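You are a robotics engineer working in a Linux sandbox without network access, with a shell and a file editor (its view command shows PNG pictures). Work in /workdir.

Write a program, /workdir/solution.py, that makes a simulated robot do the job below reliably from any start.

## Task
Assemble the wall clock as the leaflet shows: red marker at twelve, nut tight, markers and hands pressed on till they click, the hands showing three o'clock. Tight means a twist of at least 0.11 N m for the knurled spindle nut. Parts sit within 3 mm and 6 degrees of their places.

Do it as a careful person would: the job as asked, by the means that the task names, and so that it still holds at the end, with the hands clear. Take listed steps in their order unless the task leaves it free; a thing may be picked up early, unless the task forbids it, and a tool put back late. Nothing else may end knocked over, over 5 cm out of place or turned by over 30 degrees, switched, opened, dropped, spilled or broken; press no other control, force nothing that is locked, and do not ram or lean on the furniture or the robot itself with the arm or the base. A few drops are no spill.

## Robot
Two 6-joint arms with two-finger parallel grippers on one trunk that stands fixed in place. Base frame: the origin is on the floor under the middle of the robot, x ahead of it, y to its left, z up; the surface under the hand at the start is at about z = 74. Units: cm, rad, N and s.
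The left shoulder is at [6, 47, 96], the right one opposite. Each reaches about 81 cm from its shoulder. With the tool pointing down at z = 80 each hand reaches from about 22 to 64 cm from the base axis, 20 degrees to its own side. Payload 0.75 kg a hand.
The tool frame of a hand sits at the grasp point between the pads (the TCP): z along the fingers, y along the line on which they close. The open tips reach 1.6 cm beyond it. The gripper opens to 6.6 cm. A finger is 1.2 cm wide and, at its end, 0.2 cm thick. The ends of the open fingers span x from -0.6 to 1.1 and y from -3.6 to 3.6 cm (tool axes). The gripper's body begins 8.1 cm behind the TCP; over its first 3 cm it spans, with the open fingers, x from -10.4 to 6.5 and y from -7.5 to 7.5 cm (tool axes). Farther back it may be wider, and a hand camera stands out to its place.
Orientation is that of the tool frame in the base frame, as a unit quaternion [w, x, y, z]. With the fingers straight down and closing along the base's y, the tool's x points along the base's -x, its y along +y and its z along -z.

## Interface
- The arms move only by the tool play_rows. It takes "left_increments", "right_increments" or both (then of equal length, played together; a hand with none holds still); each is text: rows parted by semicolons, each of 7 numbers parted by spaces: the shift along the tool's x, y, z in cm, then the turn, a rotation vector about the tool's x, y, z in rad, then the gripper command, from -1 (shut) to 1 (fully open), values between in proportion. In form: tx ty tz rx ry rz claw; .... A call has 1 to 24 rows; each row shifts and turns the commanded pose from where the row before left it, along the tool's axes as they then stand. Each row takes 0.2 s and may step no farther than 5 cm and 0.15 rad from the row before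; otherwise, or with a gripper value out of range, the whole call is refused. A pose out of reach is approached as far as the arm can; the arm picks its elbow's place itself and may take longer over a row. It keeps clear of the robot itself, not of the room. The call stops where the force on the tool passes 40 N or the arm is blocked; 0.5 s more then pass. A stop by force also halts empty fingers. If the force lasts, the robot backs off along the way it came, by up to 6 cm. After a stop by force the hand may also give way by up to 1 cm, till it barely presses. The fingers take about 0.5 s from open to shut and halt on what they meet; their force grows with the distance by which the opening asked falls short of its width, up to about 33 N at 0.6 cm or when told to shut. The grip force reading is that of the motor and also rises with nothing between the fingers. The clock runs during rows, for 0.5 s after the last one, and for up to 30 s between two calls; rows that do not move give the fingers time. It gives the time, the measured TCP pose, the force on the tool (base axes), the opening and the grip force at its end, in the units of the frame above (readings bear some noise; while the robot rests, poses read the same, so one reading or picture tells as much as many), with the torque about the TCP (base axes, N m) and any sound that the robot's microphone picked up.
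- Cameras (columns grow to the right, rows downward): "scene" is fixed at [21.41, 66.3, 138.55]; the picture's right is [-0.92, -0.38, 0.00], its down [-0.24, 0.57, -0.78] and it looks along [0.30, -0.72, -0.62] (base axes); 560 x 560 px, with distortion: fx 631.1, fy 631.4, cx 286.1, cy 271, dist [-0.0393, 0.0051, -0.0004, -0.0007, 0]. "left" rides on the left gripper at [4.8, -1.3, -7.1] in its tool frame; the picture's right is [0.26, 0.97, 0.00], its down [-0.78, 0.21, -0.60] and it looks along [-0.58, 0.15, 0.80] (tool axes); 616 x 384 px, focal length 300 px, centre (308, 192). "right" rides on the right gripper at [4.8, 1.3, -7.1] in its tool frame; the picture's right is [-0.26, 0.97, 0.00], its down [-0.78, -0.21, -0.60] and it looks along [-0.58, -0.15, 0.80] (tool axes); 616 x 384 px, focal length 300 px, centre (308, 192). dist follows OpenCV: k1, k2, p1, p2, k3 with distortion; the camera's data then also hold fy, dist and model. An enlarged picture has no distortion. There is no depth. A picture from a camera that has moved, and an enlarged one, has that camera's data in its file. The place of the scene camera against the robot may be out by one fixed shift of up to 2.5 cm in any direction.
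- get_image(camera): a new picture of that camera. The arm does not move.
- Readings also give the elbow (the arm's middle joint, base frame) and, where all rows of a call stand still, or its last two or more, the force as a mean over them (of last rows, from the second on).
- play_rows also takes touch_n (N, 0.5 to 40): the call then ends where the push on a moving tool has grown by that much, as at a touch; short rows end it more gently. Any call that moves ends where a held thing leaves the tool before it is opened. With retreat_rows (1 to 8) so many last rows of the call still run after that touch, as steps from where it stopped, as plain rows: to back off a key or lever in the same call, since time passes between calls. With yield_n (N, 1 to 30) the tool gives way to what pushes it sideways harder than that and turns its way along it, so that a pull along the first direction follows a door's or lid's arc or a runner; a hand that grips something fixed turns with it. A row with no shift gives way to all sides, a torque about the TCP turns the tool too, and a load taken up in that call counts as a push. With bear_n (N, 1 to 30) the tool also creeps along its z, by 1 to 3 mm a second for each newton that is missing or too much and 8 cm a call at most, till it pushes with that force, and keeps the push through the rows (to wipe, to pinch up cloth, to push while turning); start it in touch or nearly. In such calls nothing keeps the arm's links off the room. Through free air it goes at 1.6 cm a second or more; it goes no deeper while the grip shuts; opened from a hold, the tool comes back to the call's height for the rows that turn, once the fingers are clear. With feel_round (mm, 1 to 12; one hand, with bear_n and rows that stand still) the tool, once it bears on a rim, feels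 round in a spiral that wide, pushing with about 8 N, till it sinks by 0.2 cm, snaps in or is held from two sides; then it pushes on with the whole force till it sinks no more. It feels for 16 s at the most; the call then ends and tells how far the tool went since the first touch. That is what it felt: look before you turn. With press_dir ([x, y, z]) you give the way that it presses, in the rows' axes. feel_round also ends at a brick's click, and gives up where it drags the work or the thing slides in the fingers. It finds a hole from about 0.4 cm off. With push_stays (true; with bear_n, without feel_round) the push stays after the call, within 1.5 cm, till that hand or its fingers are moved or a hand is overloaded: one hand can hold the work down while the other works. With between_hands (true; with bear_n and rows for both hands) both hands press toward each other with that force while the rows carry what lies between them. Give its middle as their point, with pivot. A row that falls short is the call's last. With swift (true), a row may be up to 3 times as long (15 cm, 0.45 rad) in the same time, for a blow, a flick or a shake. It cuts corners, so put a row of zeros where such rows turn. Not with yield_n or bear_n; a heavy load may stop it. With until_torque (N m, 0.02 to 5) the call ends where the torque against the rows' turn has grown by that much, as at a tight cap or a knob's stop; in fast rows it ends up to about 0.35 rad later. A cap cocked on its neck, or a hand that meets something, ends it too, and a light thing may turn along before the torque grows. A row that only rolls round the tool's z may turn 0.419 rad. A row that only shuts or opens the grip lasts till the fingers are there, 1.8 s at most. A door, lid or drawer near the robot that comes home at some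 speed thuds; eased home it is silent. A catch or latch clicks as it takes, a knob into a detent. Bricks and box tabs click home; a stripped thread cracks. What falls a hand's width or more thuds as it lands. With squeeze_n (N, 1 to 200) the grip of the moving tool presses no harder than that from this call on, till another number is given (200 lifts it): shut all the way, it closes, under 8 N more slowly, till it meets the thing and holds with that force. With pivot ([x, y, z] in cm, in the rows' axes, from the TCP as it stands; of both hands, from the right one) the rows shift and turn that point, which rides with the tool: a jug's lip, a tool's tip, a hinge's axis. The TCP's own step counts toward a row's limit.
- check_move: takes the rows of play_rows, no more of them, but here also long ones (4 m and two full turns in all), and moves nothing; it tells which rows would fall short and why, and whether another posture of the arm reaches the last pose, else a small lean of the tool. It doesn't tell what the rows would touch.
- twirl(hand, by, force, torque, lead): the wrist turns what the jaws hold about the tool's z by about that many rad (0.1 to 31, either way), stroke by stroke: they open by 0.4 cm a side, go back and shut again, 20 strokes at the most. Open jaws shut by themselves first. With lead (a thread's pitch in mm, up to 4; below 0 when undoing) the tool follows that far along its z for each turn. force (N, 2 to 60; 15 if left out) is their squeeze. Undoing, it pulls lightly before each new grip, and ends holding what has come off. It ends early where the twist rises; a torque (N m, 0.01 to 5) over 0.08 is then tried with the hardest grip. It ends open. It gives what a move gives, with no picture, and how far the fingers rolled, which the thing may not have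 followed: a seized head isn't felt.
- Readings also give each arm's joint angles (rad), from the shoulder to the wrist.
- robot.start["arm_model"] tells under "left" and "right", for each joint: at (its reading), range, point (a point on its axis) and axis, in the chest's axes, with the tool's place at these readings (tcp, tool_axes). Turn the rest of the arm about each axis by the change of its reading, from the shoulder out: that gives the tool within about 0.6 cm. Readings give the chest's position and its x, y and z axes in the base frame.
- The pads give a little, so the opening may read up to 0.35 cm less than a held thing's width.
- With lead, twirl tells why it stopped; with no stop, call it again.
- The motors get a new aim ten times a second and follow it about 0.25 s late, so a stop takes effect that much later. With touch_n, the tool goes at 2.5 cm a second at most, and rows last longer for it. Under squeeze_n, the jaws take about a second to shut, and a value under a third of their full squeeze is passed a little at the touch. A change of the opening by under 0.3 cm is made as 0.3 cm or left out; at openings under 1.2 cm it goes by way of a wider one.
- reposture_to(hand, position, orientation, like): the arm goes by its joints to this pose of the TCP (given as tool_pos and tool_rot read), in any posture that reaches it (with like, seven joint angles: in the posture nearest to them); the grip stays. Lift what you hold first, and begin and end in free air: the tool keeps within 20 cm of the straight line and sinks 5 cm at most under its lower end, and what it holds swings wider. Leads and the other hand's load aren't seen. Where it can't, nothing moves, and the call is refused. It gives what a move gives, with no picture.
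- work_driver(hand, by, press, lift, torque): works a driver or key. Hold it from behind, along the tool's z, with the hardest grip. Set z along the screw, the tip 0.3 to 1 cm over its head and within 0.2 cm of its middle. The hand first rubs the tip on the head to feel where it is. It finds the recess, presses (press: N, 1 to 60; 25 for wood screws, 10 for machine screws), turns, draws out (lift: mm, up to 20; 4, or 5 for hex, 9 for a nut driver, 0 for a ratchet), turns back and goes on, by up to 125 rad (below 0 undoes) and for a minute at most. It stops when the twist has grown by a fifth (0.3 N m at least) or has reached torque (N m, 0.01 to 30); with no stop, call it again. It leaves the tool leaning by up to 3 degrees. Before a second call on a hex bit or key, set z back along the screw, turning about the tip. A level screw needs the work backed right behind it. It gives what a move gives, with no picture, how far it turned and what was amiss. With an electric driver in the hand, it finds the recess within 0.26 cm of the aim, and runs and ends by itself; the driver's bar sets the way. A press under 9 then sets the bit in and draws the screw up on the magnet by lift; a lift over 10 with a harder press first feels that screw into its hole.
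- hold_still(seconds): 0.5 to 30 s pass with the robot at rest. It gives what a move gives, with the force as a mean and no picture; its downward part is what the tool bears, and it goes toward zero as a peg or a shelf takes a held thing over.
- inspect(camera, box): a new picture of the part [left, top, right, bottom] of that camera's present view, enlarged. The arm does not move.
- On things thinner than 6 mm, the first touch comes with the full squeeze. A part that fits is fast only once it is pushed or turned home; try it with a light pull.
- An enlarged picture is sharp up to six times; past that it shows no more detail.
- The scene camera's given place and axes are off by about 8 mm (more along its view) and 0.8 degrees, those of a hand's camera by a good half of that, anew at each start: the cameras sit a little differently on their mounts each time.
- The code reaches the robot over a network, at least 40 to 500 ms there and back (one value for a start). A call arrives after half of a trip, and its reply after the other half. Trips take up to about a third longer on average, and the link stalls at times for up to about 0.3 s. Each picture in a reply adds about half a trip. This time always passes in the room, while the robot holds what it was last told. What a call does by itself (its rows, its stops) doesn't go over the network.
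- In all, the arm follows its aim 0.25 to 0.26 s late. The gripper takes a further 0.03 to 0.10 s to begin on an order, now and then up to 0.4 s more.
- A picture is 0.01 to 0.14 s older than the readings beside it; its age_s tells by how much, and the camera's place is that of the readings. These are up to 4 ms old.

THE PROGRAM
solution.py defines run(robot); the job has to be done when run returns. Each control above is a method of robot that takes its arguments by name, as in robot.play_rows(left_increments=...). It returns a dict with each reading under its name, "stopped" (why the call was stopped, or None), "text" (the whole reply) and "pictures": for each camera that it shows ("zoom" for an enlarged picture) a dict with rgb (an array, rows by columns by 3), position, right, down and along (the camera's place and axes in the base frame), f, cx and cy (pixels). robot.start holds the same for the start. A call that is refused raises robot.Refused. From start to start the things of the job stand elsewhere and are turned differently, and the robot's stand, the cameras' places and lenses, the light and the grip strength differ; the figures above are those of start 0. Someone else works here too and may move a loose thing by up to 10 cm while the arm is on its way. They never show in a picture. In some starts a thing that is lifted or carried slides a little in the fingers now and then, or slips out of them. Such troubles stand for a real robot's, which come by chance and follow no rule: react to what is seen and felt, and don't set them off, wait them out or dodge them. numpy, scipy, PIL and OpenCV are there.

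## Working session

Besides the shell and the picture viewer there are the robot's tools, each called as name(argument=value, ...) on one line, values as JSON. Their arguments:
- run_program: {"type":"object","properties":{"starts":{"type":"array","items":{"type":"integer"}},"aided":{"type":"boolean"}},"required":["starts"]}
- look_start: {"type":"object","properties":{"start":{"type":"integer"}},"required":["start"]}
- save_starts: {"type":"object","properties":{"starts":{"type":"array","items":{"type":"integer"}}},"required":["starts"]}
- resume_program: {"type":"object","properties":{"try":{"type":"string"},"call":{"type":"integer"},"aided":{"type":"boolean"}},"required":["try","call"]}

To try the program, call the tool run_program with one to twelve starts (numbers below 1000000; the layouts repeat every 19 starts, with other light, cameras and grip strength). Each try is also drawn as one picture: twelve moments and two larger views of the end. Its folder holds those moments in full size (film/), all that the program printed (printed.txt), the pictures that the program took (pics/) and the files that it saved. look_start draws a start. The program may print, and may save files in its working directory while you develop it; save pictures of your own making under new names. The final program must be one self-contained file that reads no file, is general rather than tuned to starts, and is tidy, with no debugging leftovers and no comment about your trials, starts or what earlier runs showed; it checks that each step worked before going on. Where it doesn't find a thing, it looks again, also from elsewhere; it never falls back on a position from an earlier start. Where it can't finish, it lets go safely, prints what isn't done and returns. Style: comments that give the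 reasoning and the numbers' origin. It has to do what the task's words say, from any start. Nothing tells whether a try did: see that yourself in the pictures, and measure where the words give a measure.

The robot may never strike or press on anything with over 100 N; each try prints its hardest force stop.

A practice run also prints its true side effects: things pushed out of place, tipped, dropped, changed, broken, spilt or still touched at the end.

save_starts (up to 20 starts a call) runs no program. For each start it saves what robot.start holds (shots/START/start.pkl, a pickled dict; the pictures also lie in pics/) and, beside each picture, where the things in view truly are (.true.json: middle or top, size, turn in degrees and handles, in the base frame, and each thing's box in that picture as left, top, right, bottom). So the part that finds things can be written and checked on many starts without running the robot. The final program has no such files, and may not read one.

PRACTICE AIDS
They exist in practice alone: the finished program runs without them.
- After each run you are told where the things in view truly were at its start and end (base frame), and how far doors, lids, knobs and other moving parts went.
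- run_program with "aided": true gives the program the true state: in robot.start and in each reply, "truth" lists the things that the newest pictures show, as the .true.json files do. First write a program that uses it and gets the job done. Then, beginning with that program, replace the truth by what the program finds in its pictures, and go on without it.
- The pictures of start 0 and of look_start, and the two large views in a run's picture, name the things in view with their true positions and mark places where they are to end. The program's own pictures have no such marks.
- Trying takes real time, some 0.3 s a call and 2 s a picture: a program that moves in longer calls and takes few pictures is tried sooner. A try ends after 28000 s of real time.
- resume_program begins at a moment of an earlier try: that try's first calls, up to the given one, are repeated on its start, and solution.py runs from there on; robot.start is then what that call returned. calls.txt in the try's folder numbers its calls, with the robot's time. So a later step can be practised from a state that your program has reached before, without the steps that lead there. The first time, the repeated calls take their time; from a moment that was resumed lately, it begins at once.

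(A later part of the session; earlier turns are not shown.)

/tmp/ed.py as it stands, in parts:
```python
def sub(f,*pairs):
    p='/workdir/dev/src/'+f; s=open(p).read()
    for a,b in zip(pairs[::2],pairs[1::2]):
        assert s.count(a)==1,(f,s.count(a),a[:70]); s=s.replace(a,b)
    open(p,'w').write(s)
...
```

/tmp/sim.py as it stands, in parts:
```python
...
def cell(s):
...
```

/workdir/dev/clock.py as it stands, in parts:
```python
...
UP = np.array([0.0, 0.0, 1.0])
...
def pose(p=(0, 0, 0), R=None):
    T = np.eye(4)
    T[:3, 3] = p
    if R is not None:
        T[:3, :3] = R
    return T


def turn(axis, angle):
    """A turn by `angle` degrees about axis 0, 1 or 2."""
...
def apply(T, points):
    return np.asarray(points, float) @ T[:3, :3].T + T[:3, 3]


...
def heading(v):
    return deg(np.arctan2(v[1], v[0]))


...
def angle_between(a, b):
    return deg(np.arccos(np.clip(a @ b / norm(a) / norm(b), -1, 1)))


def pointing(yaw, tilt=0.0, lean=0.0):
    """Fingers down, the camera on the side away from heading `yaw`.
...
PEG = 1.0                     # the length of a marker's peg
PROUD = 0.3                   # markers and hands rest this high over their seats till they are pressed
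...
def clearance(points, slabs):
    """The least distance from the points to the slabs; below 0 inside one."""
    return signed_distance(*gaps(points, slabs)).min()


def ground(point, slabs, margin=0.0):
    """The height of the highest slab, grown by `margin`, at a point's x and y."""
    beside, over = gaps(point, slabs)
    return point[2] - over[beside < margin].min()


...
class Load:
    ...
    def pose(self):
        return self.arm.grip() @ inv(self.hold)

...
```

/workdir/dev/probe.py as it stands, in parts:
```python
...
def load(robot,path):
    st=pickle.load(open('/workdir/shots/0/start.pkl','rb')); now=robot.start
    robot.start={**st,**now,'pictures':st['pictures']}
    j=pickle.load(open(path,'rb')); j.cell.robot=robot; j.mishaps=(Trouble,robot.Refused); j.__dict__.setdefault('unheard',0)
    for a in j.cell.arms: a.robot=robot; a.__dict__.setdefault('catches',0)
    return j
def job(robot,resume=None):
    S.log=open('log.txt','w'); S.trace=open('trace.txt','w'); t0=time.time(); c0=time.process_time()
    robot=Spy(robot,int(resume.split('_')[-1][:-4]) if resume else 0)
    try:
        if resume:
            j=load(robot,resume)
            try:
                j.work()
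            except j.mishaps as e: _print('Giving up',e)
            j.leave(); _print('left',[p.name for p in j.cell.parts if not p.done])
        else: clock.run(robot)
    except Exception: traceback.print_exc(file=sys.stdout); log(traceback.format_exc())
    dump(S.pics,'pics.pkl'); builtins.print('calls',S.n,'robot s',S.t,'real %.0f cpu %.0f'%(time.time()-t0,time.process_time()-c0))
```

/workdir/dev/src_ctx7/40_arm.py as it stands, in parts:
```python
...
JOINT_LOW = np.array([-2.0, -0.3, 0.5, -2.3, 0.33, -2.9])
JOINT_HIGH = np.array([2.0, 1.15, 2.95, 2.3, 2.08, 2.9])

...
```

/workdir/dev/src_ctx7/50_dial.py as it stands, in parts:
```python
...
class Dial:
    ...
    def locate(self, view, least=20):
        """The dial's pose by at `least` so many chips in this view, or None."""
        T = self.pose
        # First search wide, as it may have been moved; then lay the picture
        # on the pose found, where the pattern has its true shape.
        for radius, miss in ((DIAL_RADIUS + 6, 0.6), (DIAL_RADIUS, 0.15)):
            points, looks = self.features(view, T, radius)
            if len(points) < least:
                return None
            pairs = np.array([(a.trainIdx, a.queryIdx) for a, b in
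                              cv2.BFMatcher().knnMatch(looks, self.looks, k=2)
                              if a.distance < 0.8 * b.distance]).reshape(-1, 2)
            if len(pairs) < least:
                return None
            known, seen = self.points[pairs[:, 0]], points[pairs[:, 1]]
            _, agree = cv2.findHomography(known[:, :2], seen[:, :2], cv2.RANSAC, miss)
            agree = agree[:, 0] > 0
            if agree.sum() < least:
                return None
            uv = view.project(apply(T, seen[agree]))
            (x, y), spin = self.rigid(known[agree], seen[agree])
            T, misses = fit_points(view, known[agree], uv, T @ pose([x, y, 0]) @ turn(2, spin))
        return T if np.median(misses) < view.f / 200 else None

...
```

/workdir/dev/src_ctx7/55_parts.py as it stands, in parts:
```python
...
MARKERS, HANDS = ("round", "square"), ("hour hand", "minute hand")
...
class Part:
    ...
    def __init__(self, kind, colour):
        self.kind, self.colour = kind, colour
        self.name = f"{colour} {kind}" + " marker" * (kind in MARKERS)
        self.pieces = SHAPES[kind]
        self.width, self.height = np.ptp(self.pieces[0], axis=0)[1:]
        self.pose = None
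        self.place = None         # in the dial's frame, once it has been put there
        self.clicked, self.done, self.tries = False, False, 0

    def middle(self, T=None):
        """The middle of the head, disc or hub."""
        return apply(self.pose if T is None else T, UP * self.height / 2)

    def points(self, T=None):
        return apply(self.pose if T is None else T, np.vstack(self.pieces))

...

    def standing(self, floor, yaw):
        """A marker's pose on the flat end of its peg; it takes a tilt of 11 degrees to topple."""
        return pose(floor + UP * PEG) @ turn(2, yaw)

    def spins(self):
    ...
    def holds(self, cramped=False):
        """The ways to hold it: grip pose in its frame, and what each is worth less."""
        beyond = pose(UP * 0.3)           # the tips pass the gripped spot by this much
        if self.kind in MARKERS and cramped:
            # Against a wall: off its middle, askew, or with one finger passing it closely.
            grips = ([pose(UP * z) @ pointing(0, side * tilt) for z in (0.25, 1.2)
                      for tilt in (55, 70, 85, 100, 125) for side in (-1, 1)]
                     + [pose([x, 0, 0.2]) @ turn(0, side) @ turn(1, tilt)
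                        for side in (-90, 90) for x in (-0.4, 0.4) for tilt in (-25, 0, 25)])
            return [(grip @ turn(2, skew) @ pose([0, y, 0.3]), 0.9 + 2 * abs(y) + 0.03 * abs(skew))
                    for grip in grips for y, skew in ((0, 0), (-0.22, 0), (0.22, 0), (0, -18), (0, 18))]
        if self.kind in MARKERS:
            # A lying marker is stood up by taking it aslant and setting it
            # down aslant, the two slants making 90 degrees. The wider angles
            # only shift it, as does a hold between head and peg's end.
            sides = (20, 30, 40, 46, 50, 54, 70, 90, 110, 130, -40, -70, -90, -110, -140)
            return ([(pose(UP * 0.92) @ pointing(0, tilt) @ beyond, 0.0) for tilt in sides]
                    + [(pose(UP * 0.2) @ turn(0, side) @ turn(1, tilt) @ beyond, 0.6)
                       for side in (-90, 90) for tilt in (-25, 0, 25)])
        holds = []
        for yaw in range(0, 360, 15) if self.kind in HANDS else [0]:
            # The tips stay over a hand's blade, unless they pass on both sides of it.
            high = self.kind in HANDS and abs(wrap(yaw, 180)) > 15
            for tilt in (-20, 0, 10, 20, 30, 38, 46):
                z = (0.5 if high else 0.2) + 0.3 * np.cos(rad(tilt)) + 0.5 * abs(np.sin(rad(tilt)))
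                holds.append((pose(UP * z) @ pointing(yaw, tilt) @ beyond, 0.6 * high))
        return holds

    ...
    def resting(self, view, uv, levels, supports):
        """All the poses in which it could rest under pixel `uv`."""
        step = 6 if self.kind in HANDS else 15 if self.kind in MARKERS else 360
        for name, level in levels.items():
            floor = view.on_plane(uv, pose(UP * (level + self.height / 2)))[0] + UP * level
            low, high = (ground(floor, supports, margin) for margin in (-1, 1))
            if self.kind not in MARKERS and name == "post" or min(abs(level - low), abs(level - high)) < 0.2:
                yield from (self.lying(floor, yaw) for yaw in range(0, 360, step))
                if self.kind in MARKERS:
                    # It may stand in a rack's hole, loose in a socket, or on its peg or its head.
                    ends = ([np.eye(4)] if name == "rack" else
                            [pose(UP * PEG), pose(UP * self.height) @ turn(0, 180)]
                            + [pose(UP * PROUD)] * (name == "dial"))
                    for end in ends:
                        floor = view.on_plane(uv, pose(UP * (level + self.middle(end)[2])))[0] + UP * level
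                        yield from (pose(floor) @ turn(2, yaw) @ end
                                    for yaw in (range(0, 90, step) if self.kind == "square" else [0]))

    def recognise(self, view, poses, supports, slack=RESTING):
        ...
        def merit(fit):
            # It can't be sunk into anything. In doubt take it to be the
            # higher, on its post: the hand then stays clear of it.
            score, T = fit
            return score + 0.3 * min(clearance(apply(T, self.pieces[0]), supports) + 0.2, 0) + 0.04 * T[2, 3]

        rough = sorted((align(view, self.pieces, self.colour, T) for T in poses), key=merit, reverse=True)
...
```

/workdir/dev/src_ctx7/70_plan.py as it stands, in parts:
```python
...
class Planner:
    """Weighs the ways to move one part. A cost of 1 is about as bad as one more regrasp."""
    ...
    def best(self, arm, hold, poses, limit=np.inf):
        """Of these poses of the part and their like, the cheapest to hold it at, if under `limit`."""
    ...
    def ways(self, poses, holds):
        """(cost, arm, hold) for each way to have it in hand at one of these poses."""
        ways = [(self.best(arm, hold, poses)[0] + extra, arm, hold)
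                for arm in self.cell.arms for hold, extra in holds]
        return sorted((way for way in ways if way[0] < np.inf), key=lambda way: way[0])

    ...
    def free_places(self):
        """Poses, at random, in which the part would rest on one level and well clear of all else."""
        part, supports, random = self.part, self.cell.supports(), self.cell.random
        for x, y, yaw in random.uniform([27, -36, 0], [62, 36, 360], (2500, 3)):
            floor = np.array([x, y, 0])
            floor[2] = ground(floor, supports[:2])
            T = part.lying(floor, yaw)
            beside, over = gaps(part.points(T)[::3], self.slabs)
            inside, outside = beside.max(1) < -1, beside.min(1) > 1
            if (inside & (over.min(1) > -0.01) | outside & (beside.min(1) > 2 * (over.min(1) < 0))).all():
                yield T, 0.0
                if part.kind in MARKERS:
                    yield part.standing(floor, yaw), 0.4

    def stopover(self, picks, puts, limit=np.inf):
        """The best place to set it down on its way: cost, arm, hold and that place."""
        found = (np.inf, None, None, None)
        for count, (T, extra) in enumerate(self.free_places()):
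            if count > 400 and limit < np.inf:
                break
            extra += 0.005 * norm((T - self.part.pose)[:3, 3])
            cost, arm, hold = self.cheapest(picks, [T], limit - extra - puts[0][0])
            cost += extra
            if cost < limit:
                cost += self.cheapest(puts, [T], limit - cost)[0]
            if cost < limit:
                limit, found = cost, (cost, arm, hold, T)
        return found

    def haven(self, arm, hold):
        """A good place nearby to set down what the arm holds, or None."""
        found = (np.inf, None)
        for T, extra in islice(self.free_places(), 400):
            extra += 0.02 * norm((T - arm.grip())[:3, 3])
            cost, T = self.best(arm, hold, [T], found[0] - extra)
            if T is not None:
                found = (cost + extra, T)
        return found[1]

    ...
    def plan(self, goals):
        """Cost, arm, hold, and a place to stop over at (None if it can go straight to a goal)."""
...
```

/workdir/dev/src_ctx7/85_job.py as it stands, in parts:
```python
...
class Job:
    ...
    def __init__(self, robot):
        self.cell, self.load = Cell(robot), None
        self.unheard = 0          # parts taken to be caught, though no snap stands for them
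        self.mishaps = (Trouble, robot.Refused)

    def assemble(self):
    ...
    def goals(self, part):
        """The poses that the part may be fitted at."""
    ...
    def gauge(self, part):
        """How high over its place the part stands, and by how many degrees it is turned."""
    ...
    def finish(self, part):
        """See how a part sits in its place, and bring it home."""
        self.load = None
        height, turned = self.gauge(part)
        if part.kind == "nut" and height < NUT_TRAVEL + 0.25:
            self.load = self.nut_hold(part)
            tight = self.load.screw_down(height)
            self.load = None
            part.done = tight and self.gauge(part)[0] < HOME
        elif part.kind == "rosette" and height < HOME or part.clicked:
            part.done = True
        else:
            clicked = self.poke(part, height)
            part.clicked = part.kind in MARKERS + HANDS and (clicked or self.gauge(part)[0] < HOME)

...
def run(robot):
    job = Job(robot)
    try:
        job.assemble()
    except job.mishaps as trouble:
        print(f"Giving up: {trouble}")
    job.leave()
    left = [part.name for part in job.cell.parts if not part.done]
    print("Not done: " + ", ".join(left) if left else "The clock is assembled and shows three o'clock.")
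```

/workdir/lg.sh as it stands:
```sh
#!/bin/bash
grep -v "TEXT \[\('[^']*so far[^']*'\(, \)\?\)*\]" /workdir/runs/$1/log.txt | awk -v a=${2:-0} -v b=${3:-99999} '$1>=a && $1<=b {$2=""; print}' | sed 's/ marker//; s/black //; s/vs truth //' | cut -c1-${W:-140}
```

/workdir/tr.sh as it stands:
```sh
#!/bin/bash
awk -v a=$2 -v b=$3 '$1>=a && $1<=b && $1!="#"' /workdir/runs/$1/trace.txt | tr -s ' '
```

```bash
cd /workdir/dev; python3 - <<'E'
from ed import *
sub('40_arm.py','JOINT_HIGH = np.array([2.0, 1.15,','JOINT_HIGH = np.array([2.0, 1.18,')
sub('55_parts.py','for tilt in (-20, 0, 10, 20, 30, 38, 46):','for tilt in (-20, 0, 10, 20, 30, 38, 46, 52):')
sub('55_parts.py','''            # down aslant, the two slants making 90 degrees. The wider angles
            # only shift it, as does a hold between head and peg's end.
            sides = (20, 30, 40, 46, 50, 54, 70, 90, 110, 130, -40, -70, -90, -110, -140)
            return ([(pose(UP * 0.92) @ pointing(0, tilt) @ beyond, 0.0) for tilt in sides]
''','''            # down aslant, the two slants making 90 degrees. The wider angles
            # only shift it or tip it off its head, and a hold between head
            # and peg's end only shifts it.
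            sides = (20, 30, 40, 46, 50, 54, 70, 90, 110, 130, 140, 160, 180, -40, -70, -90, -110, -130, -140, -160)
            return ([(pose(UP * (0.92 if abs(tilt) < 120 else 0.48)) @ pointing(0, tilt) @ beyond, 0.0)
                     for tilt in sides]
''')
sub('55_parts.py','''    def standing(self, floor, yaw):
        """A marker's pose on the flat end of its peg; it takes a tilt of 11 degrees to topple."""
        return pose(floor + UP * PEG) @ turn(2, yaw)
''','''    def ends(self):
        """How a marker stands on a floor: on its peg (it takes a tilt of 11 degrees to topple), or on its head."""
        return [pose(UP * PEG), pose(UP * self.height) @ turn(0, 180)]
''')
sub('55_parts.py','''                    ends = ([np.eye(4)] if name == "rack" else
                            [pose(UP * PEG), pose(UP * self.height) @ turn(0, 180)]
                            + [pose(UP * PROUD)] * (name == "dial"))
                    for end in ends:
''','''                    for end in [np.eye(4)] if name == "rack" else self.ends() + [pose(UP * PROUD)] * (name == "dial"):
''')
sub('55_parts.py','''            # It can't be sunk into anything. In doubt take it to be the
            # higher, on its post: the hand then stays clear of it.
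            score, T = fit
            return score + 0.3 * min(clearance(apply(T, self.pieces[0]), supports) + 0.2, 0) + 0.04 * T[2, 3]
''','''            # It can't be sunk into anything, and no marker is up on a post. In
            # doubt take it to be the higher: the hand then stays clear of it.
            score, T = fit
            sunk = max(-0.2 - clearance(apply(T, self.pieces[0]), supports), 0)
            aloft = self.points(T)[:, 2].min() > ground(self.middle(T), supports, 0.2) + 0.4
            return score - 0.3 * sunk - 0.1 * (aloft and self.kind in MARKERS) + 0.04 * T[2, 3]
''')
sub('70_plan.py','''                if part.kind in MARKERS:
                    yield part.standing(floor, yaw), 0.4
''','''                if part.kind in MARKERS:
                    yield from ((pose(floor) @ turn(2, yaw) @ end, 0.4) for end in part.ends())
''','count > 400','count > 600','free_places(), 400)','free_places(), 600)',
'''        ways = [(self.best(arm, hold, poses)[0] + extra, arm, hold)
                for arm in self.cell.arms for hold, extra in holds]
''','''        # After mishaps some chance enters, or the same way would be tried for ever.
        chance = 0.3 * np.clip(self.part.tries - 2, 0, 3)
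        ways = [(self.best(arm, hold, poses)[0] + extra + self.cell.random.uniform(0, chance), arm, hold)
                for arm in self.cell.arms for hold, extra in holds]
''')
sub('50_dial.py','''            _, agree = cv2.findHomography(known[:, :2], seen[:, :2], cv2.RANSAC, miss)
            agree = agree[:, 0] > 0
            if agree.sum() < least:
                return None
''','''            mapping, agree = cv2.findHomography(known[:, :2], seen[:, :2], cv2.RANSAC, miss)
            if mapping is None or agree.sum() < least:
                return None
            agree = agree[:, 0] > 0
''')
sub('85_job.py','''        self.mishaps = (Trouble, robot.Refused)
''','''        # A fit to a poor picture can also fail outright.
        self.mishaps = (Trouble, robot.Refused, ValueError, cv2.error)
''','''        height, turned = self.gauge(part)
        if part.kind == "nut"''','''        height, turned = self.gauge(part)
        if part.kind in HANDS and part.clicked and abs(turned) > 6:
            # Once it has clicked it is locked, and is not to be forced round.
            part.fault = f"{turned:.0f} degrees off"
        if part.kind == "nut"''','''    left = [part.name for part in job.cell.parts if not part.done]
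''','''    left = [f"{part.name} {part.fault}".strip() for part in job.cell.parts if part.fault or not part.done]
''')
sub('55_parts.py','''        self.clicked, self.done, self.tries = False, False, 0
''','''        self.clicked, self.done, self.tries, self.fault = False, False, 0, ""
''')
sub('probe.py','j.mishaps=(Trouble,robot.Refused); j.__dict__.setdefault(\'unheard\',0)'.replace('',''), 'j.mishaps=(Trouble,robot.Refused)') if 0 else None
E
sed -i "s/    for a in j.cell.arms: a.robot=robot; a.__dict__.setdefault('catches',0)/    for a in j.cell.arms: a.robot=robot\n    for p in j.cell.parts: p.__dict__.setdefault('fault','')/" probe.py
sed -i "s/'real %.0f cpu %.0f'%(time.time()-t0,time.process_time()-c0))/'real %.0f cpu %.0f rss %d'%(time.time()-t0,time.process_time()-c0,__import__('resource').getrusage(0).ru_maxrss\/1000))/" probe.py
./build.sh; cd ..; python3 /tmp/q.py runs/043_start13/job_702.pkl; cat > /tmp/q2.py <<'E'
import sys; sys.path.insert(0,'/workdir/dev')
from show import *
j=pickle.load(open(sys.argv[1],'rb')); c=j.cell
p=[p for p in c.parts if not p.done and p.pose is not None][0]; p.tries=1
t=time.time(); cost,arm,hold,stop=Planner(c,p).plan(j.goals(p))
print(p.name,cost,arm and arm.side,None if hold is None else angle_between(hold[:3,2],-UP)*np.sign(hold[0,2]+1e-9),None if stop is None else (stop[:3,3],angle_between(stop[:3,2],UP)),time.time()-t)
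E
python3 /tmp/q2.py runs/043_start13/job_702.pkl;  python3 /tmp/q2.py runs/043_start9/job_747.pkl
```

```text
board [52.6 -1.6 74.8] 0.1 dial [41.3 -1.5 77.5] 25.0
black round marker [34.5 23.  74.6] axis [-0.  0. -1.] in board [-18.03  24.57  -0.18] picks [np.float64(0.54), np.float64(0.81), np.float64(0.94), np.float64(0.96)] goals [array([36., -9., 77.])]
  puts [np.float64(0.07), np.float64(0.08), np.float64(0.11), np.float64(0.14), np.float64(0.16)] plan 3.5295453664144762 0.9s
black round marker 3.530133864895257 left -140.0 (array([40.07, 31.96, 75.63]), np.float64(90.0)) 0.8676636219024658
orange rosette 2.4329036252634446 left 45.99999999999999 None 0.05153393745422363
```

run_program(starts=[1,3,7,9,13,14,15], aided=true)

```text
start 1: the program ran to its end; ended at 1513 s after 1063 calls; force stops 0; side effects: none; picture: runs/044_start1/film.png
truly, at the start (base frame, cm): terrazzo clock dial middle [37.9, -7.9, 77.9], turned 67.0 degrees; centre rosette middle [62.3, 7.8, 76.3], turned -91.0 degrees; round hour marker middle [46.3, 10.5, 76.6], turned -91.0 degrees; round hour marker middle [40.9, 23.3, 75.7], turned 53.0 degrees; yellow square hour marker middle [50.3, 25.6, 75.8], turned -42.0 degrees; round hour marker middle [51.8, 10.4, 76.6], turned -91.0 degrees; round hour marker middle [51.9, 15.6, 76.6], turned -91.0 degrees; green square hour marker middle [51.3, -26.6, 76.6], turned -91.0 degrees; round hour marker middle [41.6, -25.2, 75.7], turned -55.0 degrees; round hour marker middle [45.8, -31.7, 76.6], turned -91.0 degrees; blue square hour marker middle [39.3, 12.0, 75.8], turned -57.0 degrees; round hour marker middle [56.9, -32.7, 75.7], turned 80.0 degrees; round hour marker middle [51.2, -37.0, 76.6],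 turned -91.0 degrees; red square hour marker middle [40.0, -35.7, 75.8], turned -51.0 degrees; knurled spindle nut middle [62.4, 16.3, 76.4], turned -91.0 degrees; short hour hand middle [62.8, -22.5, 76.3], turned -56.0 degrees
truly, at the end (base frame, cm): terrazzo clock dial middle [37.8, -7.9, 77.9], turned 66.0 degrees; centre rosette middle [37.7, -7.9, 77.8], turned -43.0 degrees; round hour marker middle [28.9, -8.9, 77.1], turned -152.0 degrees; round hour marker middle [43.1, -15.2, 77.9], turned -43.0 degrees; yellow square hour marker middle [41.4, 0.3, 77.8], turned 67.0 degrees; round hour marker middle [36.8, 1.0, 77.5], turned -61.0 degrees; round hour marker middle [32.5, -0.7, 77.3], turned -86.0 degrees; green square hour marker middle [46.0, -11.6, 78.0], turned 157.0 degrees; round hour marker middle [30.5, -13.3, 77.2], turned -33.0 degrees; round hour marker middle [45.0, -2.6, 78.0], turned 172.0 degrees; blue square hour marker middle [34.2, -16.2, 77.4], turned -26.0 degrees; round hour marker middle [38.8, -16.9, 77.6], turned -20.0 degrees; round hour marker middle [46.7, -7.0, 78.1], turned -154.0 degrees; red square hour marker middle [29.6, -4.3, 77.1], turned 67.0 degrees; knurled spindle nut middle [37.7, -7.9, 78.6], turned -126.0 degrees; short hour hand middle [38.3, -6.5, 79.8], turned 67.0 degrees
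1014 Trying again (minute hand): it would not go in
1063 The clock is assembled and shows three o'clock.
calls 1063 robot s 1512.7 real 1590 cpu 85 rss 750

start 3: the program ran to its end; ended at 1282 s after 874 calls; force stops 0; side effects: none; picture: runs/044_start3/film.png
truly, at the start (base frame, cm): terrazzo clock dial middle [50.5, -12.4, 78.0], turned -90.0 degrees; centre rosette middle [66.5, 8.6, 76.3], turned -90.0 degrees; round hour marker middle [44.7, 9.1, 75.7], turned 24.0 degrees; round hour marker middle [43.7, 23.9, 75.7], turned 71.0 degrees; yellow square hour marker middle [55.1, 25.2, 75.8], turned -115.0 degrees; round hour marker middle [56.0, 11.1, 76.6], turned -90.0 degrees; round hour marker middle [56.0, 16.3, 76.6], turned -90.0 degrees; green square hour marker middle [56.0, -25.9, 76.6], turned -90.0 degrees; round hour marker middle [42.8, -28.6, 75.7], turned 104.0 degrees; round hour marker middle [37.4, -34.7, 74.8], turned 28.0 degrees; blue square hour marker middle [41.6, 17.4, 75.8], turned 86.0 degrees; round hour marker middle [56.0, -31.1, 76.6], turned -90.0 degrees; round hour marker middle [56.0, -36.3, 76.6], turned -90.0 degrees; red square hour marker middle [50.5, -36.3, 76.6], turned -90.0 degrees; knurled spindle nut middle [66.5, 17.1, 76.4], turned -90.0 degrees; short hour hand middle [67.4, -21.6, 76.3], turned -55.0 degrees
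truly, at the end (base frame, cm): terrazzo clock dial middle [50.5, -12.4, 78.0], turned -90.0 degrees; centre rosette middle [50.5, -12.4, 77.9], turned -51.0 degrees; round hour marker middle [58.3, -7.9, 77.7], turned -94.0 degrees; round hour marker middle [55.0, -4.6, 77.7], turned 93.0 degrees; yellow square hour marker middle [50.5, -21.4, 77.7], turned -90.0 degrees; round hour marker middle [42.7, -7.9, 77.7], turned -150.0 degrees; round hour marker middle [46.0, -20.2, 77.7], turned -163.0 degrees; green square hour marker middle [41.5, -12.4, 77.7], turned -90.0 degrees; round hour marker middle [42.7, -16.9, 77.7], turned 20.0 degrees; round hour marker middle [58.3, -16.9, 77.7], turned 143.0 degrees; blue square hour marker middle [50.5, -3.4, 77.7], turned 91.0 degrees; round hour marker middle [46.0, -4.6, 77.7], turned -106.0 degrees; round hour marker middle [55.0, -20.2, 77.7], turned -86.0 degrees; red square hour marker middle [59.5, -12.4, 77.7], turned -180.0 degrees; knurled spindle nut middle [50.5, -12.4, 78.8], turned -52.0 degrees; short hour hand middle [50.6, -13.9, 79.9], turned -87.0 degrees
288 Trying again (round): it is no longer where it was
874 The clock is assembled and shows three o'clock.
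calls 874 robot s 1281.7 real 1394 cpu 60 rss 428

start 7: the program ran to its end; ended at 1454 s after 920 calls; force stops 0; side effects: none; picture: runs/044_start7/film.png
truly, at the start (base frame, cm): terrazzo clock dial middle [48.1, -11.5, 78.0], turned 83.0 degrees; centre rosette middle [66.8, 8.6, 76.3], turned -89.0 degrees; round hour marker middle [49.7, 6.2, 75.7], turned 41.0 degrees; round hour marker middle [44.0, 23.0, 75.7], turned -141.0 degrees; yellow square hour marker middle [56.4, 28.0, 75.8], turned 8.0 degrees; round hour marker middle [56.2, 6.4, 75.7], turned 28.0 degrees; round hour marker middle [59.9, 15.5, 75.7], turned -19.0 degrees; green square hour marker middle [56.8, -26.0, 76.6], turned -89.0 degrees; round hour marker middle [44.1, -26.4, 75.7], turned -47.0 degrees; round hour marker middle [47.9, -31.5, 75.7], turned -90.0 degrees; blue square hour marker middle [43.7, 18.1, 75.8], turned 86.0 degrees; round hour marker middle [56.8, -31.2, 76.6], turned -89.0 degrees; round hour marker middle [61.1, -36.4, 75.7], turned -17.0 degrees; red square hour marker middle [51.4, -36.5, 76.6], turned -89.0 degrees; knurled spindle nut middle [66.7, 17.1, 76.4], turned -89.0 degrees; short hour hand middle [68.1, -21.7, 76.3], turned -54.0 degrees
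truly, at the end (base frame, cm): terrazzo clock dial middle [48.1, -11.4, 78.0], turned 83.0 degrees; centre rosette middle [48.1, -11.4, 77.9], turned -100.0 degrees; round hour marker middle [44.6, -3.1, 77.7], turned 72.0 degrees; round hour marker middle [40.9, -6.0, 77.7], turned -157.0 degrees; yellow square hour marker middle [49.2, -2.5, 77.7], turned 173.0 degrees; round hour marker middle [42.7, -18.6, 77.7], turned -72.0 degrees; round hour marker middle [39.8, -14.9, 77.7], turned -34.0 degrees; green square hour marker middle [57.0, -12.6, 77.7], turned 173.0 degrees; round hour marker middle [53.5, -4.3, 77.7], turned 159.0 degrees; round hour marker middle [51.6, -19.7, 77.7], turned -132.0 degrees; blue square hour marker middle [47.0, -20.4, 77.7], turned -97.0 degrees; round hour marker middle [55.3, -16.9, 77.7], turned -111.0 degrees; round hour marker middle [56.4, -8.0, 77.7], turned -65.0 degrees; red square hour marker middle [39.2, -10.3, 77.7], turned -97.0 degrees; knurled spindle nut middle [48.1, -11.4, 78.8], turned -117.0 degrees; short hour hand middle [48.4, -9.9, 79.9], turned 80.0 degrees
920 The clock is assembled and shows three o'clock.
calls 920 robot s 1454.1 real 1470 cpu 91 rss 591

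start 9: the program ran to its end; ended at 1716 s after 1110 calls; force stops 0; side effects: none; picture: runs/044_start9/film.png
truly, at the start (base frame, cm): terrazzo clock dial middle [43.3, -6.3, 77.9], turned 6.0 degrees; centre rosette middle [67.3, 6.8, 76.3], turned -91.0 degrees; round hour marker middle [47.1, 8.8, 75.7], turned -71.0 degrees; round hour marker middle [47.5, 27.5, 75.7], turned 97.0 degrees; yellow square hour marker middle [62.3, 24.1, 75.8], turned 62.0 degrees; round hour marker middle [56.8, 9.4, 76.6], turned -91.0 degrees; round hour marker middle [61.8, 16.5, 75.7], turned -120.0 degrees; green square hour marker middle [56.5, -27.6, 76.6], turned -91.0 degrees; round hour marker middle [42.3, -28.8, 75.7], turned -20.0 degrees; round hour marker middle [43.1, -32.1, 75.7], turned 1.0 degrees; blue square hour marker middle [47.7, 18.9, 75.8], turned 95.0 degrees; round hour marker middle [56.4, -32.8, 76.6], turned -91.0 degrees; round hour marker middle [56.4, -38.0, 76.6], turned -91.0 degrees; red square hour marker middle [43.3, -36.2, 75.8], turned 40.0 degrees; knurled spindle nut middle [67.4, 15.3, 76.4], turned -91.0 degrees; short hour hand middle [67.9, -23.4, 76.3], turned -56.0 degrees
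truly, at the end (base frame, cm): terrazzo clock dial middle [43.1, -6.4, 77.9], turned 6.0 degrees; centre rosette middle [43.1, -6.4, 77.7], turned -138.0 degrees; round hour marker middle [37.8, 0.9, 77.4], turned -148.0 degrees; yellow square hour marker middle [52.1, -5.4, 77.9], turned 96.0 degrees; round hour marker middle [50.4, -1.1, 77.8], turned -58.0 degrees; round hour marker middle [34.9, -2.8, 77.3], turned 151.0 degrees; green square hour marker middle [44.1, -15.3, 77.6], turned 7.0 degrees; round hour marker middle [39.5, -14.7, 77.4], turned 160.0 degrees; round hour marker middle [46.8, 1.9, 77.7], turned -162.0 degrees; blue square hour marker middle [34.2, -7.4, 77.3], turned -84.0 degrees; round hour marker middle [48.5, -13.6, 77.7], turned -52.0 degrees; round hour marker middle [51.4, -10.0, 77.8], turned -107.0 degrees; red square hour marker middle [42.2, 2.6, 77.5], turned -175.0 degrees; knurled spindle nut middle [43.1, -6.4, 78.6], turned -56.0 degrees; short hour hand middle [44.6, -6.2, 79.8], turned 6.0 degrees; long minute hand middle [42.8, -3.6, 80.9], turned 5.0 degrees
1110 The clock is assembled and shows three o'clock.
calls 1110 robot s 1716.1 real 1889 cpu 88 rss 724

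start 13: the program ran to its end; ended at 1320 s after 791 calls; force stops 0; side effects: none; picture: runs/044_start13/film.png
truly, at the start (base frame, cm): terrazzo clock dial middle [41.0, -1.8, 78.0], turned -66.0 degrees; centre rosette middle [61.0, 14.3, 76.3], turned -91.0 degrees; round hour marker middle [34.6, 22.7, 75.2], turned 142.0 degrees; round hour marker middle [42.5, 32.4, 75.7], turned -56.0 degrees; yellow square hour marker middle [50.7, 31.2, 75.8], turned -29.0 degrees; round hour marker middle [50.5, 16.9, 76.6], turned -91.0 degrees; round hour marker middle [50.6, 22.1, 76.6], turned -91.0 degrees; green square hour marker middle [50.2, -20.1, 76.6], turned -91.0 degrees; round hour marker middle [44.7, -20.1, 76.6], turned -91.0 degrees; round hour marker middle [41.3, -25.8, 75.7], turned -133.0 degrees; blue square hour marker middle [36.3, 24.1, 75.8], turned 140.0 degrees; round hour marker middle [50.1, -25.3, 76.6], turned -91.0 degrees; round hour marker middle [55.0, -29.2, 75.7], turned -29.0 degrees; red square hour marker middle [37.9, -29.1, 75.8], turned -25.0 degrees; knurled spindle nut middle [61.1, 22.8, 76.4], turned -91.0 degrees; short hour hand middle [61.6, -16.0, 76.3], turned -56.0 degrees
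truly, at the end (base frame, cm): terrazzo clock dial middle [41.0, -1.8, 78.0], turned -66.0 degrees; centre rosette middle [61.0, 14.3, 76.3], turned -91.0 degrees; round hour marker middle [34.6, 22.7, 75.2], turned 142.0 degrees; round hour marker middle [42.5, 32.4, 75.7], turned -56.0 degrees; yellow square hour marker middle [20.6, -7.3, 74.9], turned 124.0 degrees; round hour marker middle [50.5, 16.9, 76.6], turned -91.0 degrees; round hour marker middle [50.6, 22.1, 76.6], turned -91.0 degrees; green square hour marker middle [32.9, -5.5, 77.7], turned -66.0 degrees; round hour marker middle [44.7, -20.1, 76.6], turned -91.0 degrees; round hour marker middle [41.4, -25.8, 75.7], turned -133.0 degrees; round hour marker middle [50.1, -25.3, 76.6], turned -91.0 degrees; round hour marker middle [55.0, -29.2, 75.7], turned -29.0 degrees; knurled spindle nut middle [61.1, 22.8, 76.4], turned -91.0 degrees; short hour hand middle [61.6, -16.0, 76.3], turned -56.0 degrees; long minute hand middle [61.8, -28.8, 76.5], turned -156.0 degrees
299 Trying again (square): it is no longer where it was
314 Trying again (square): there is no room to take it
336 Trying again (square): there is no room to take it
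355 Trying again (square): there is no room to take it
365 Trying again (square): there is no room to take it
519 Trying again (square): the yellow square marker was not found
667 Trying again (square): there is no room to take it
688 Trying again (square): there is no room to take it
757 Trying again (square): there is no room to take it
781 Trying again (square): there is no room to take it
790 Trying again (square): there is no room to take it
790 Giving up: too many mishaps in one step
791 Not done: yellow square marker, black round marker, black round marker, black round marker, black round marker, black round marker, black round marker, black round marker, black round marker, orange rosette, brass nut, black hour hand, teal minute hand
calls 791 robot s 1319.8 real 1179 cpu 106 rss 562

start 14: the program ran to its end; ended at 1315 s after 1025 calls; force stops 0; side effects: none; picture: runs/044_start14/film.png
truly, at the start (base frame, cm): terrazzo clock dial middle [41.1, -8.2, 78.0], turned -163.0 degrees; centre rosette middle [61.3, 9.1, 76.3], turned -89.0 degrees; round hour marker middle [44.8, 7.6, 75.7], turned -132.0 degrees; round hour marker middle [43.7, 29.1, 75.7], turned 86.0 degrees; yellow square hour marker middle [58.4, 25.5, 75.8], turned 168.0 degrees; round hour marker middle [49.8, 7.8, 75.7], turned -91.0 degrees; round hour marker middle [56.0, 15.7, 75.7], turned -177.0 degrees; green square hour marker middle [51.3, -25.6, 76.6], turned -89.0 degrees; round hour marker middle [45.8, -25.7, 76.6], turned -89.0 degrees; round hour marker middle [40.3, -32.6, 75.7], turned -59.0 degrees; blue square hour marker middle [40.8, 20.3, 75.8], turned -86.0 degrees; round hour marker middle [51.4, -30.8, 76.6], turned -89.0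 degrees; round hour marker middle [57.6, -33.9, 75.7], turned -64.0 degrees; red square hour marker middle [46.0, -36.1, 76.6], turned -89.0 degrees; knurled spindle nut middle [61.1, 17.6, 76.4], turned -89.0 degrees; short hour hand middle [62.6, -21.2, 76.3], turned -54.0 degrees
truly, at the end (base frame, cm): terrazzo clock dial middle [41.1, -8.2, 78.0], turned -163.0 degrees; centre rosette middle [41.1, -8.2, 77.9], turned -118.0 degrees; round hour marker middle [35.0, -14.8, 77.7], turned -10.0 degrees; round hour marker middle [32.4, -6.2, 77.7], turned 178.0 degrees; yellow square hour marker middle [32.5, -10.9, 77.7], turned -74.0 degrees; round hour marker middle [39.1, -17.0, 77.7], turned -136.0 degrees; round hour marker middle [47.3, -1.6, 77.7], turned 66.0 degrees; green square hour marker middle [38.5, 0.4, 77.7], turned -163.0 degrees; round hour marker middle [43.2, 0.5, 77.7], turned -111.0 degrees; round hour marker middle [47.7, -14.4, 77.7], turned -25.0 degrees; blue square hour marker middle [49.7, -5.6, 77.7], turned -75.0 degrees; round hour marker middle [49.9, -10.3, 77.7], turned -119.0 degrees; round hour marker middle [34.6, -2.1, 77.7], turned 157.0 degrees; red square hour marker middle [43.8, -16.8, 77.7], turned -73.0 degrees; knurled spindle nut middle [41.1, -8.2, 78.8], turned -115.0 degrees; short hour hand middle [39.7, -8.7, 79.9], turned -162.0 degrees
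667 Trying again (round): it has turned in the fingers
690 Trying again (round): it has turned in the fingers
1025 The clock is assembled and shows three o'clock.
calls 1025 robot s 1314.5 real 1471 cpu 97 rss 750

start 15: the program ran to its end; ended at 1320 s after 1069 calls; force stops 0; side effects: none; picture: runs/044_start15/film.png
truly, at the start (base frame, cm): terrazzo clock dial middle [47.1, -2.5, 78.0], turned 169.0 degrees; centre rosette middle [66.8, 13.0, 76.3], turned -89.0 degrees; round hour marker middle [45.4, 16.5, 75.7], turned -169.0 degrees; round hour marker middle [52.2, 33.7, 75.7], turned -135.0 degrees; yellow square hour marker middle [59.3, 24.4, 75.8], turned -124.0 degrees; round hour marker middle [56.3, 15.4, 76.6], turned -89.0 degrees; round hour marker middle [56.2, 20.6, 76.6], turned -89.0 degrees; green square hour marker middle [56.6, -21.6, 76.6], turned -89.0 degrees; round hour marker middle [46.7, -24.1, 75.7], turned 133.0 degrees; round hour marker middle [43.1, -26.5, 75.7], turned -172.0 degrees; blue square hour marker middle [41.3, 21.4, 75.8], turned 59.0 degrees; round hour marker middle [56.6, -26.8, 76.6], turned -89.0 degrees; round hour marker middle [59.4, -35.1, 75.7], turned -79.0 degrees; red square hour marker middle [47.9, -28.5, 75.8], turned -103.0 degrees; knurled spindle nut middle [66.7, 21.5, 76.4], turned -89.0 degrees; short hour hand middle [67.9, -17.2, 76.3], turned -54.0 degrees
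truly, at the end (base frame, cm): terrazzo clock dial middle [47.1, -2.4, 78.0], turned 169.0 degrees; centre rosette middle [47.0, -2.4, 77.9], turned 63.0 degrees; round hour marker middle [41.1, -9.2, 77.7], turned 156.0 degrees; round hour marker middle [53.0, 4.4, 77.7], turned 79.0 degrees; yellow square hour marker middle [38.2, -0.7, 77.7], turned 169.0 degrees; round hour marker middle [44.2, 6.1, 77.7], turned -122.0 degrees; round hour marker middle [38.5, -5.3, 77.7], turned -113.0 degrees; green square hour marker middle [48.8, 6.4, 77.7], turned -101.0 degrees; round hour marker middle [50.0, -10.9, 77.7], turned -80.0 degrees; round hour marker middle [53.8, -8.3, 77.7], turned -73.0 degrees; blue square hour marker middle [55.9, -4.2, 77.7], turned -101.0 degrees; round hour marker middle [40.3, 3.5, 77.7], turned -31.0 degrees; round hour marker middle [55.6, 0.5, 77.7], turned -69.0 degrees; red square hour marker middle [45.3, -11.2, 77.7], turned 170.0 degrees; knurled spindle nut middle [47.1, -2.4, 78.8], turned 179.0 degrees; short hour hand middle [45.6, -2.1, 79.9], turned 169.0 degrees
1069 The clock is assembled and shows three o'clock.
calls 1069 robot s 1319.5 real 1596 cpu 82 rss 609
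```

```bash
cd /workdir; ./lg.sh 044_start13 200 800 | head -70
```

```text
200  HEARD ['heard: snap']
201  press True [22] sank 3.4
203  FIT blue square try 1
203  move blue square left from [36. 24.8 75.7] tilt 90 hold 50
207  see True moved 0 -1 0 0.98 [-1 2 -1] tilt 89/90
211  down True [0.4 0.3 1.2] F -4 2 4 calls 4 q2 2.48
217  inhand True [ 0.5 0.2 -0.6] [-0.9 0.2 -0.3] 0.97 w 1.68
225  enter [-0.8 0.6 3.7] F -2 6 4 pushes 0 calls 8 q2 1.42 q4 1.17 tilt 49 hour 9
228  HEARD ['heard: snap']
229  press True [22] sank 4.5
231  FIT red square try 1
231  move red square right from [ 37.9 -28.7 75.7] tilt 89 hold 45 stopover [ 30.5 -12.5 74.9] tilt 0
236  see True moved 0 0 0 1.00 [5 3 -1] tilt 89/90
240  down True [-0.5 0. 0.2] F -3 -4 4 calls 4 q2 2.30
244  inhand True [ 2. 0. -1.6] [-0.9 -1. 0.3] 0.85 w 1.68
250  move red square left from [ 30.8 -12.4 75.6] tilt 0 hold 29
254  see True moved 0 1 0 1.00 [3 2 -1] tilt 0/0
259  down True [ 0.4 -1.3 -0. ] F -2 4 3 calls 5 q2 1.11
264  inhand True [-1.6 -0. -0.5] [ 0.1 -0.7 0.1] 0.98 w 1.68
270  enter [-0.9 -0.3 2.6] F 0 1 2 pushes 0 calls 6 q2 1.23 q4 0.60 tilt 30 hour 12
273  HEARD ['heard: snap']
274  press True [22] sank 1.8
276  FIT yellow square try 1
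276  move yellow square left from [50.1 31.8 75.7] tilt 89 hold 90 stopover [27.1 -6.9 74.8] tilt 90
279  see True moved 1 0 0 1.00 [-1 3 0] tilt 89/90
283  down True [1.6 0.3 1.4] F 2 -1 3 calls 4 q2 1.53
288  inhand True [-2.4 -0.7 -0.3] [ 2.2 0.5 -2.5] 0.92 w 2.36
295  move yellow square right from [27.4 -7.7 74.8] tilt 90 hold 50
299  see False moved 0 0 0 0.04 [60 2 -1] tilt 90/90
299  !! Trying again (square): it is no longer where it was
301  search [27.64 -7.7 78.86] ['yellow square']
314  searched None 3 views
314  yellow square [21.1 -7.7 74.8] [2 0 -1] tilt 89/90
314  FIT yellow square try 2
314  !! Trying again (square): there is no room to take it
314  search [21.11 -7.72 74.84] ['yellow square']
336  searched None 5 views
336  yellow square [21.1 -7.7 74.8] [2 0 -1] tilt 90/90
336  FIT yellow square try 3
336  !! Trying again (square): there is no room to take it
336  search [21.11 -7.7 74.84] ['yellow square']
355  searched None 4 views
355  yellow square [21.1 -7.7 74.8] [2 1 -1] tilt 89/90
355  FIT yellow square try 4
355  !! Trying again (square): there is no room to take it
355  search [21.11 -7.66 74.84] ['yellow square']
365  searched None 2 views
365  yellow square [21.1 -7.7 74.8] [2 0 -1] tilt 89/90
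365  FIT yellow square try 5
365  !! Trying again (square): there is no room to take it
365  search [21.1 -7.69 74.84] ['yellow square']
519  searched None 46 views
519  MISSING yellow square
519  !! Trying again (square): the yellow square was not found
519  search None ['yellow square']
667  searched None 45 views
667  yellow square [21.1 -7.7 74.8] [2 0 -1] tilt 89/90
667  FIT yellow square try 6
667  !! Trying again (square): there is no room to take it
667  search [21.12 -7.69 74.84] ['yellow square']
688  searched None 4 views
688  yellow square [21.2 -7.7 74.8] [3 0 -1] tilt 89/90
688  FIT yellow square try 7
688  !! Trying again (square): there is no room to take it
688  search [21.18 -7.69 74.84] ['yellow square']
757  searched None 20 views
757  yellow square [21.2 -7.7 74.8] [3 0 -1] tilt 89/90
757  FIT yellow square try 8
757  !! Trying again (square): there is no room to take it
757  search [21.16 -7.7 74.84] ['yellow square']
```

View /workdir/runs/044_start13/film.png

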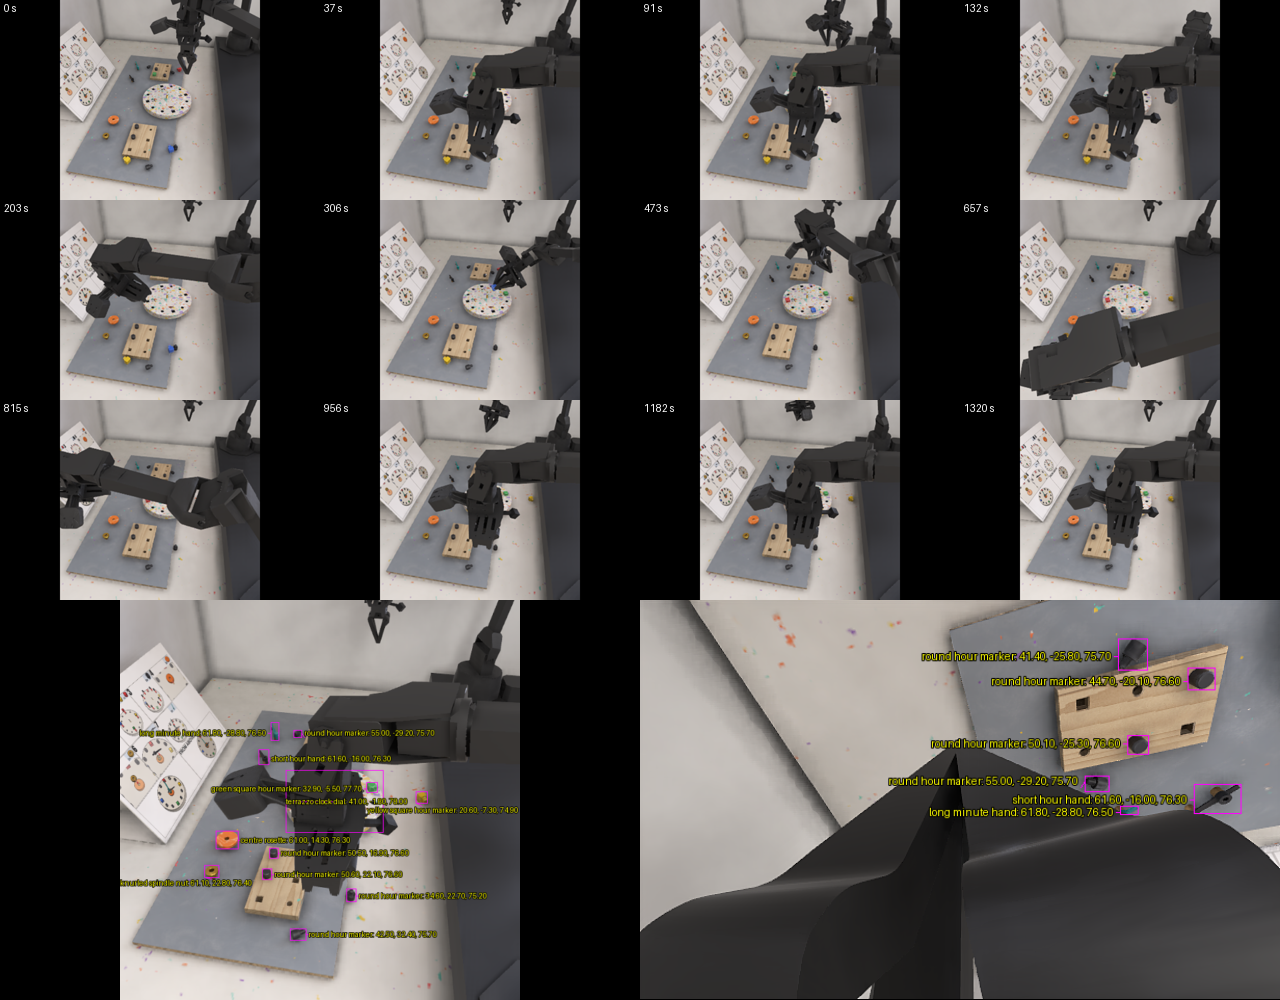

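```bash
cd /workdir; ./tr.sh 044_start13 288 300; python3 - <<'E'
import sys; sys.path.insert(0,'/workdir/dev')
from show import *
P=pickle.load(open('/workdir/runs/044_start13/pics.pkl','rb'))
k,tag,v,pieces,T=min(P,key=lambda p:abs(p[0]-299)); print(k,tag,T[:3,3],heading(T[:2,2]))
j=pickle.load(open('/workdir/runs/044_start13/job_314.pkl','rb')); p=j.cell.parts[2]; print(p.name,p.pose[:3,3],heading(p.pose[:2,2]))
E
grep -n "!!" runs/044_start3/log.txt; ./lg.sh 044_start3 280 312
```

```text
 289 l follow cmd -3 -1 -21 | mv -3 2 -22 | dqc -3 82 -94 -6 51 | lag -2 -1 -31 -4 16 6 | F -6 16 0 q2 0.63 z 76.05 w 2.36 tq 0.03 
 290 l follow cmd 1 -5 1 | mv 1 -6 1 | dqc -1 13 -31 -4 0 | lag -3 -13 -6 -2 -1 4 | F -6 17 1 q2 0.60 z 76.14 w 2.36 tq -0.00 
 291 l follow cmd -1 2 -9 | mv -1 2 -9 | dqc 0 12 5 0 -6 | lag -3 -18 4 -2 -6 0 | F -6 16 3 q2 0.61 z 75.28 w 2.35 tq 0.03 
 292 l follow cmd 0 0 -7 | mv 1 -1 -4 | dqc 0 10 3 2 -12 | lag -2 -16 11 0 -8 -2 | F 0 -1 2 q2 0.61 z 74.91 w 2.35 tq 0.02 
 293 l follow cmd 0 2 -3 | mv 0 1 -2 | dqc 0 5 1 2 3 | lag -3 -22 26 2 -16 -2 | F -5 16 4 q2 0.61 z 74.68 w 2.36 tq 0.02 
 294 l open_to cmd 0 0 0 | mv -1 1 -3 | dqc 0 0 0 0 0 | lag -2 -28 28 2 -20 -2 | F -4 11 1 q2 0.61 z 74.39 w 3.25 tq -0.03 
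 295 l lift cmd 3 -5 53 | mv -1 2 26 | dqc 2 -69 -42 -2 77 | lag 0 -51 -17 0 9 0 | F 2 -4 -4 q2 0.57 z 77.03 w 3.25 tq 0.02 
 296 r open_to cmd 0 0 0 | mv -1 -1 -4 | dqc 0 0 0 0 0 | lag -2 -2 -11 4 1 -1 | F 0 1 0 q2 1.91 z 98.72 w 2.69 tq 0.01 
 297 l follow cmd 98 484 187 | mv 102 473 219 | dqc 975 -1233 1339 11 -117 | lag 4 -9 0 -2 2 5 | F 2 -1 4 q2 1.91 z 98.81 w 3.25 tq 0.01 
 298 r follow cmd -73 312 -203 | mv -70 312 -199 | dqc 536 665 56 1101 -610 | lag 1 -1 4 7 0 -9 | F 1 2 3 q2 1.97 z 78.93 w 2.69 tq 0.01 
 300 r open_to cmd 0 0 0 | mv 0 1 0 | dqc 0 0 0 0 0 | lag 1 -2 5 9 -2 -10 | F 0 0 4 q2 1.97 z 78.90 w 2.69 tq 0.04 
299 see [27.07 -7.04 74.84] -63.368076765704664
yellow square marker [20.74 -7.13 74.84] -57.74686563536303
61: 288  432.6 !! Trying again (round): it is no longer where it was
186: 874 1281.7 !! The clock is assembled and shows three o'clock.
280  enter [-0.1 1. 3.1] F 2 0 2 pushes 0 calls 16 q2 1.63 q4 0.91 tilt 46 hour 3
282  HEARD ['heard: snap']
283  press True [18] sank 2.3
285  FIT round try 1
285  move round right from [ 42.7 -28.8 75.6] tilt 89 hold 54
288  see False moved 0 0 0 0.03 [-40 38 -1] tilt 89/90
288  !! Trying again (round): it is no longer where it was
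290  search [ 42.63 -29.02 79.35] ['round']
312  searched None 4 views
312  round [ 45.9 -33.1 75.6] [-6 -1 -1] tilt 90/90
312  FIT round try 1
312  move round right from [ 37.1 -35.3 74.7] tilt 89 hold 54
```

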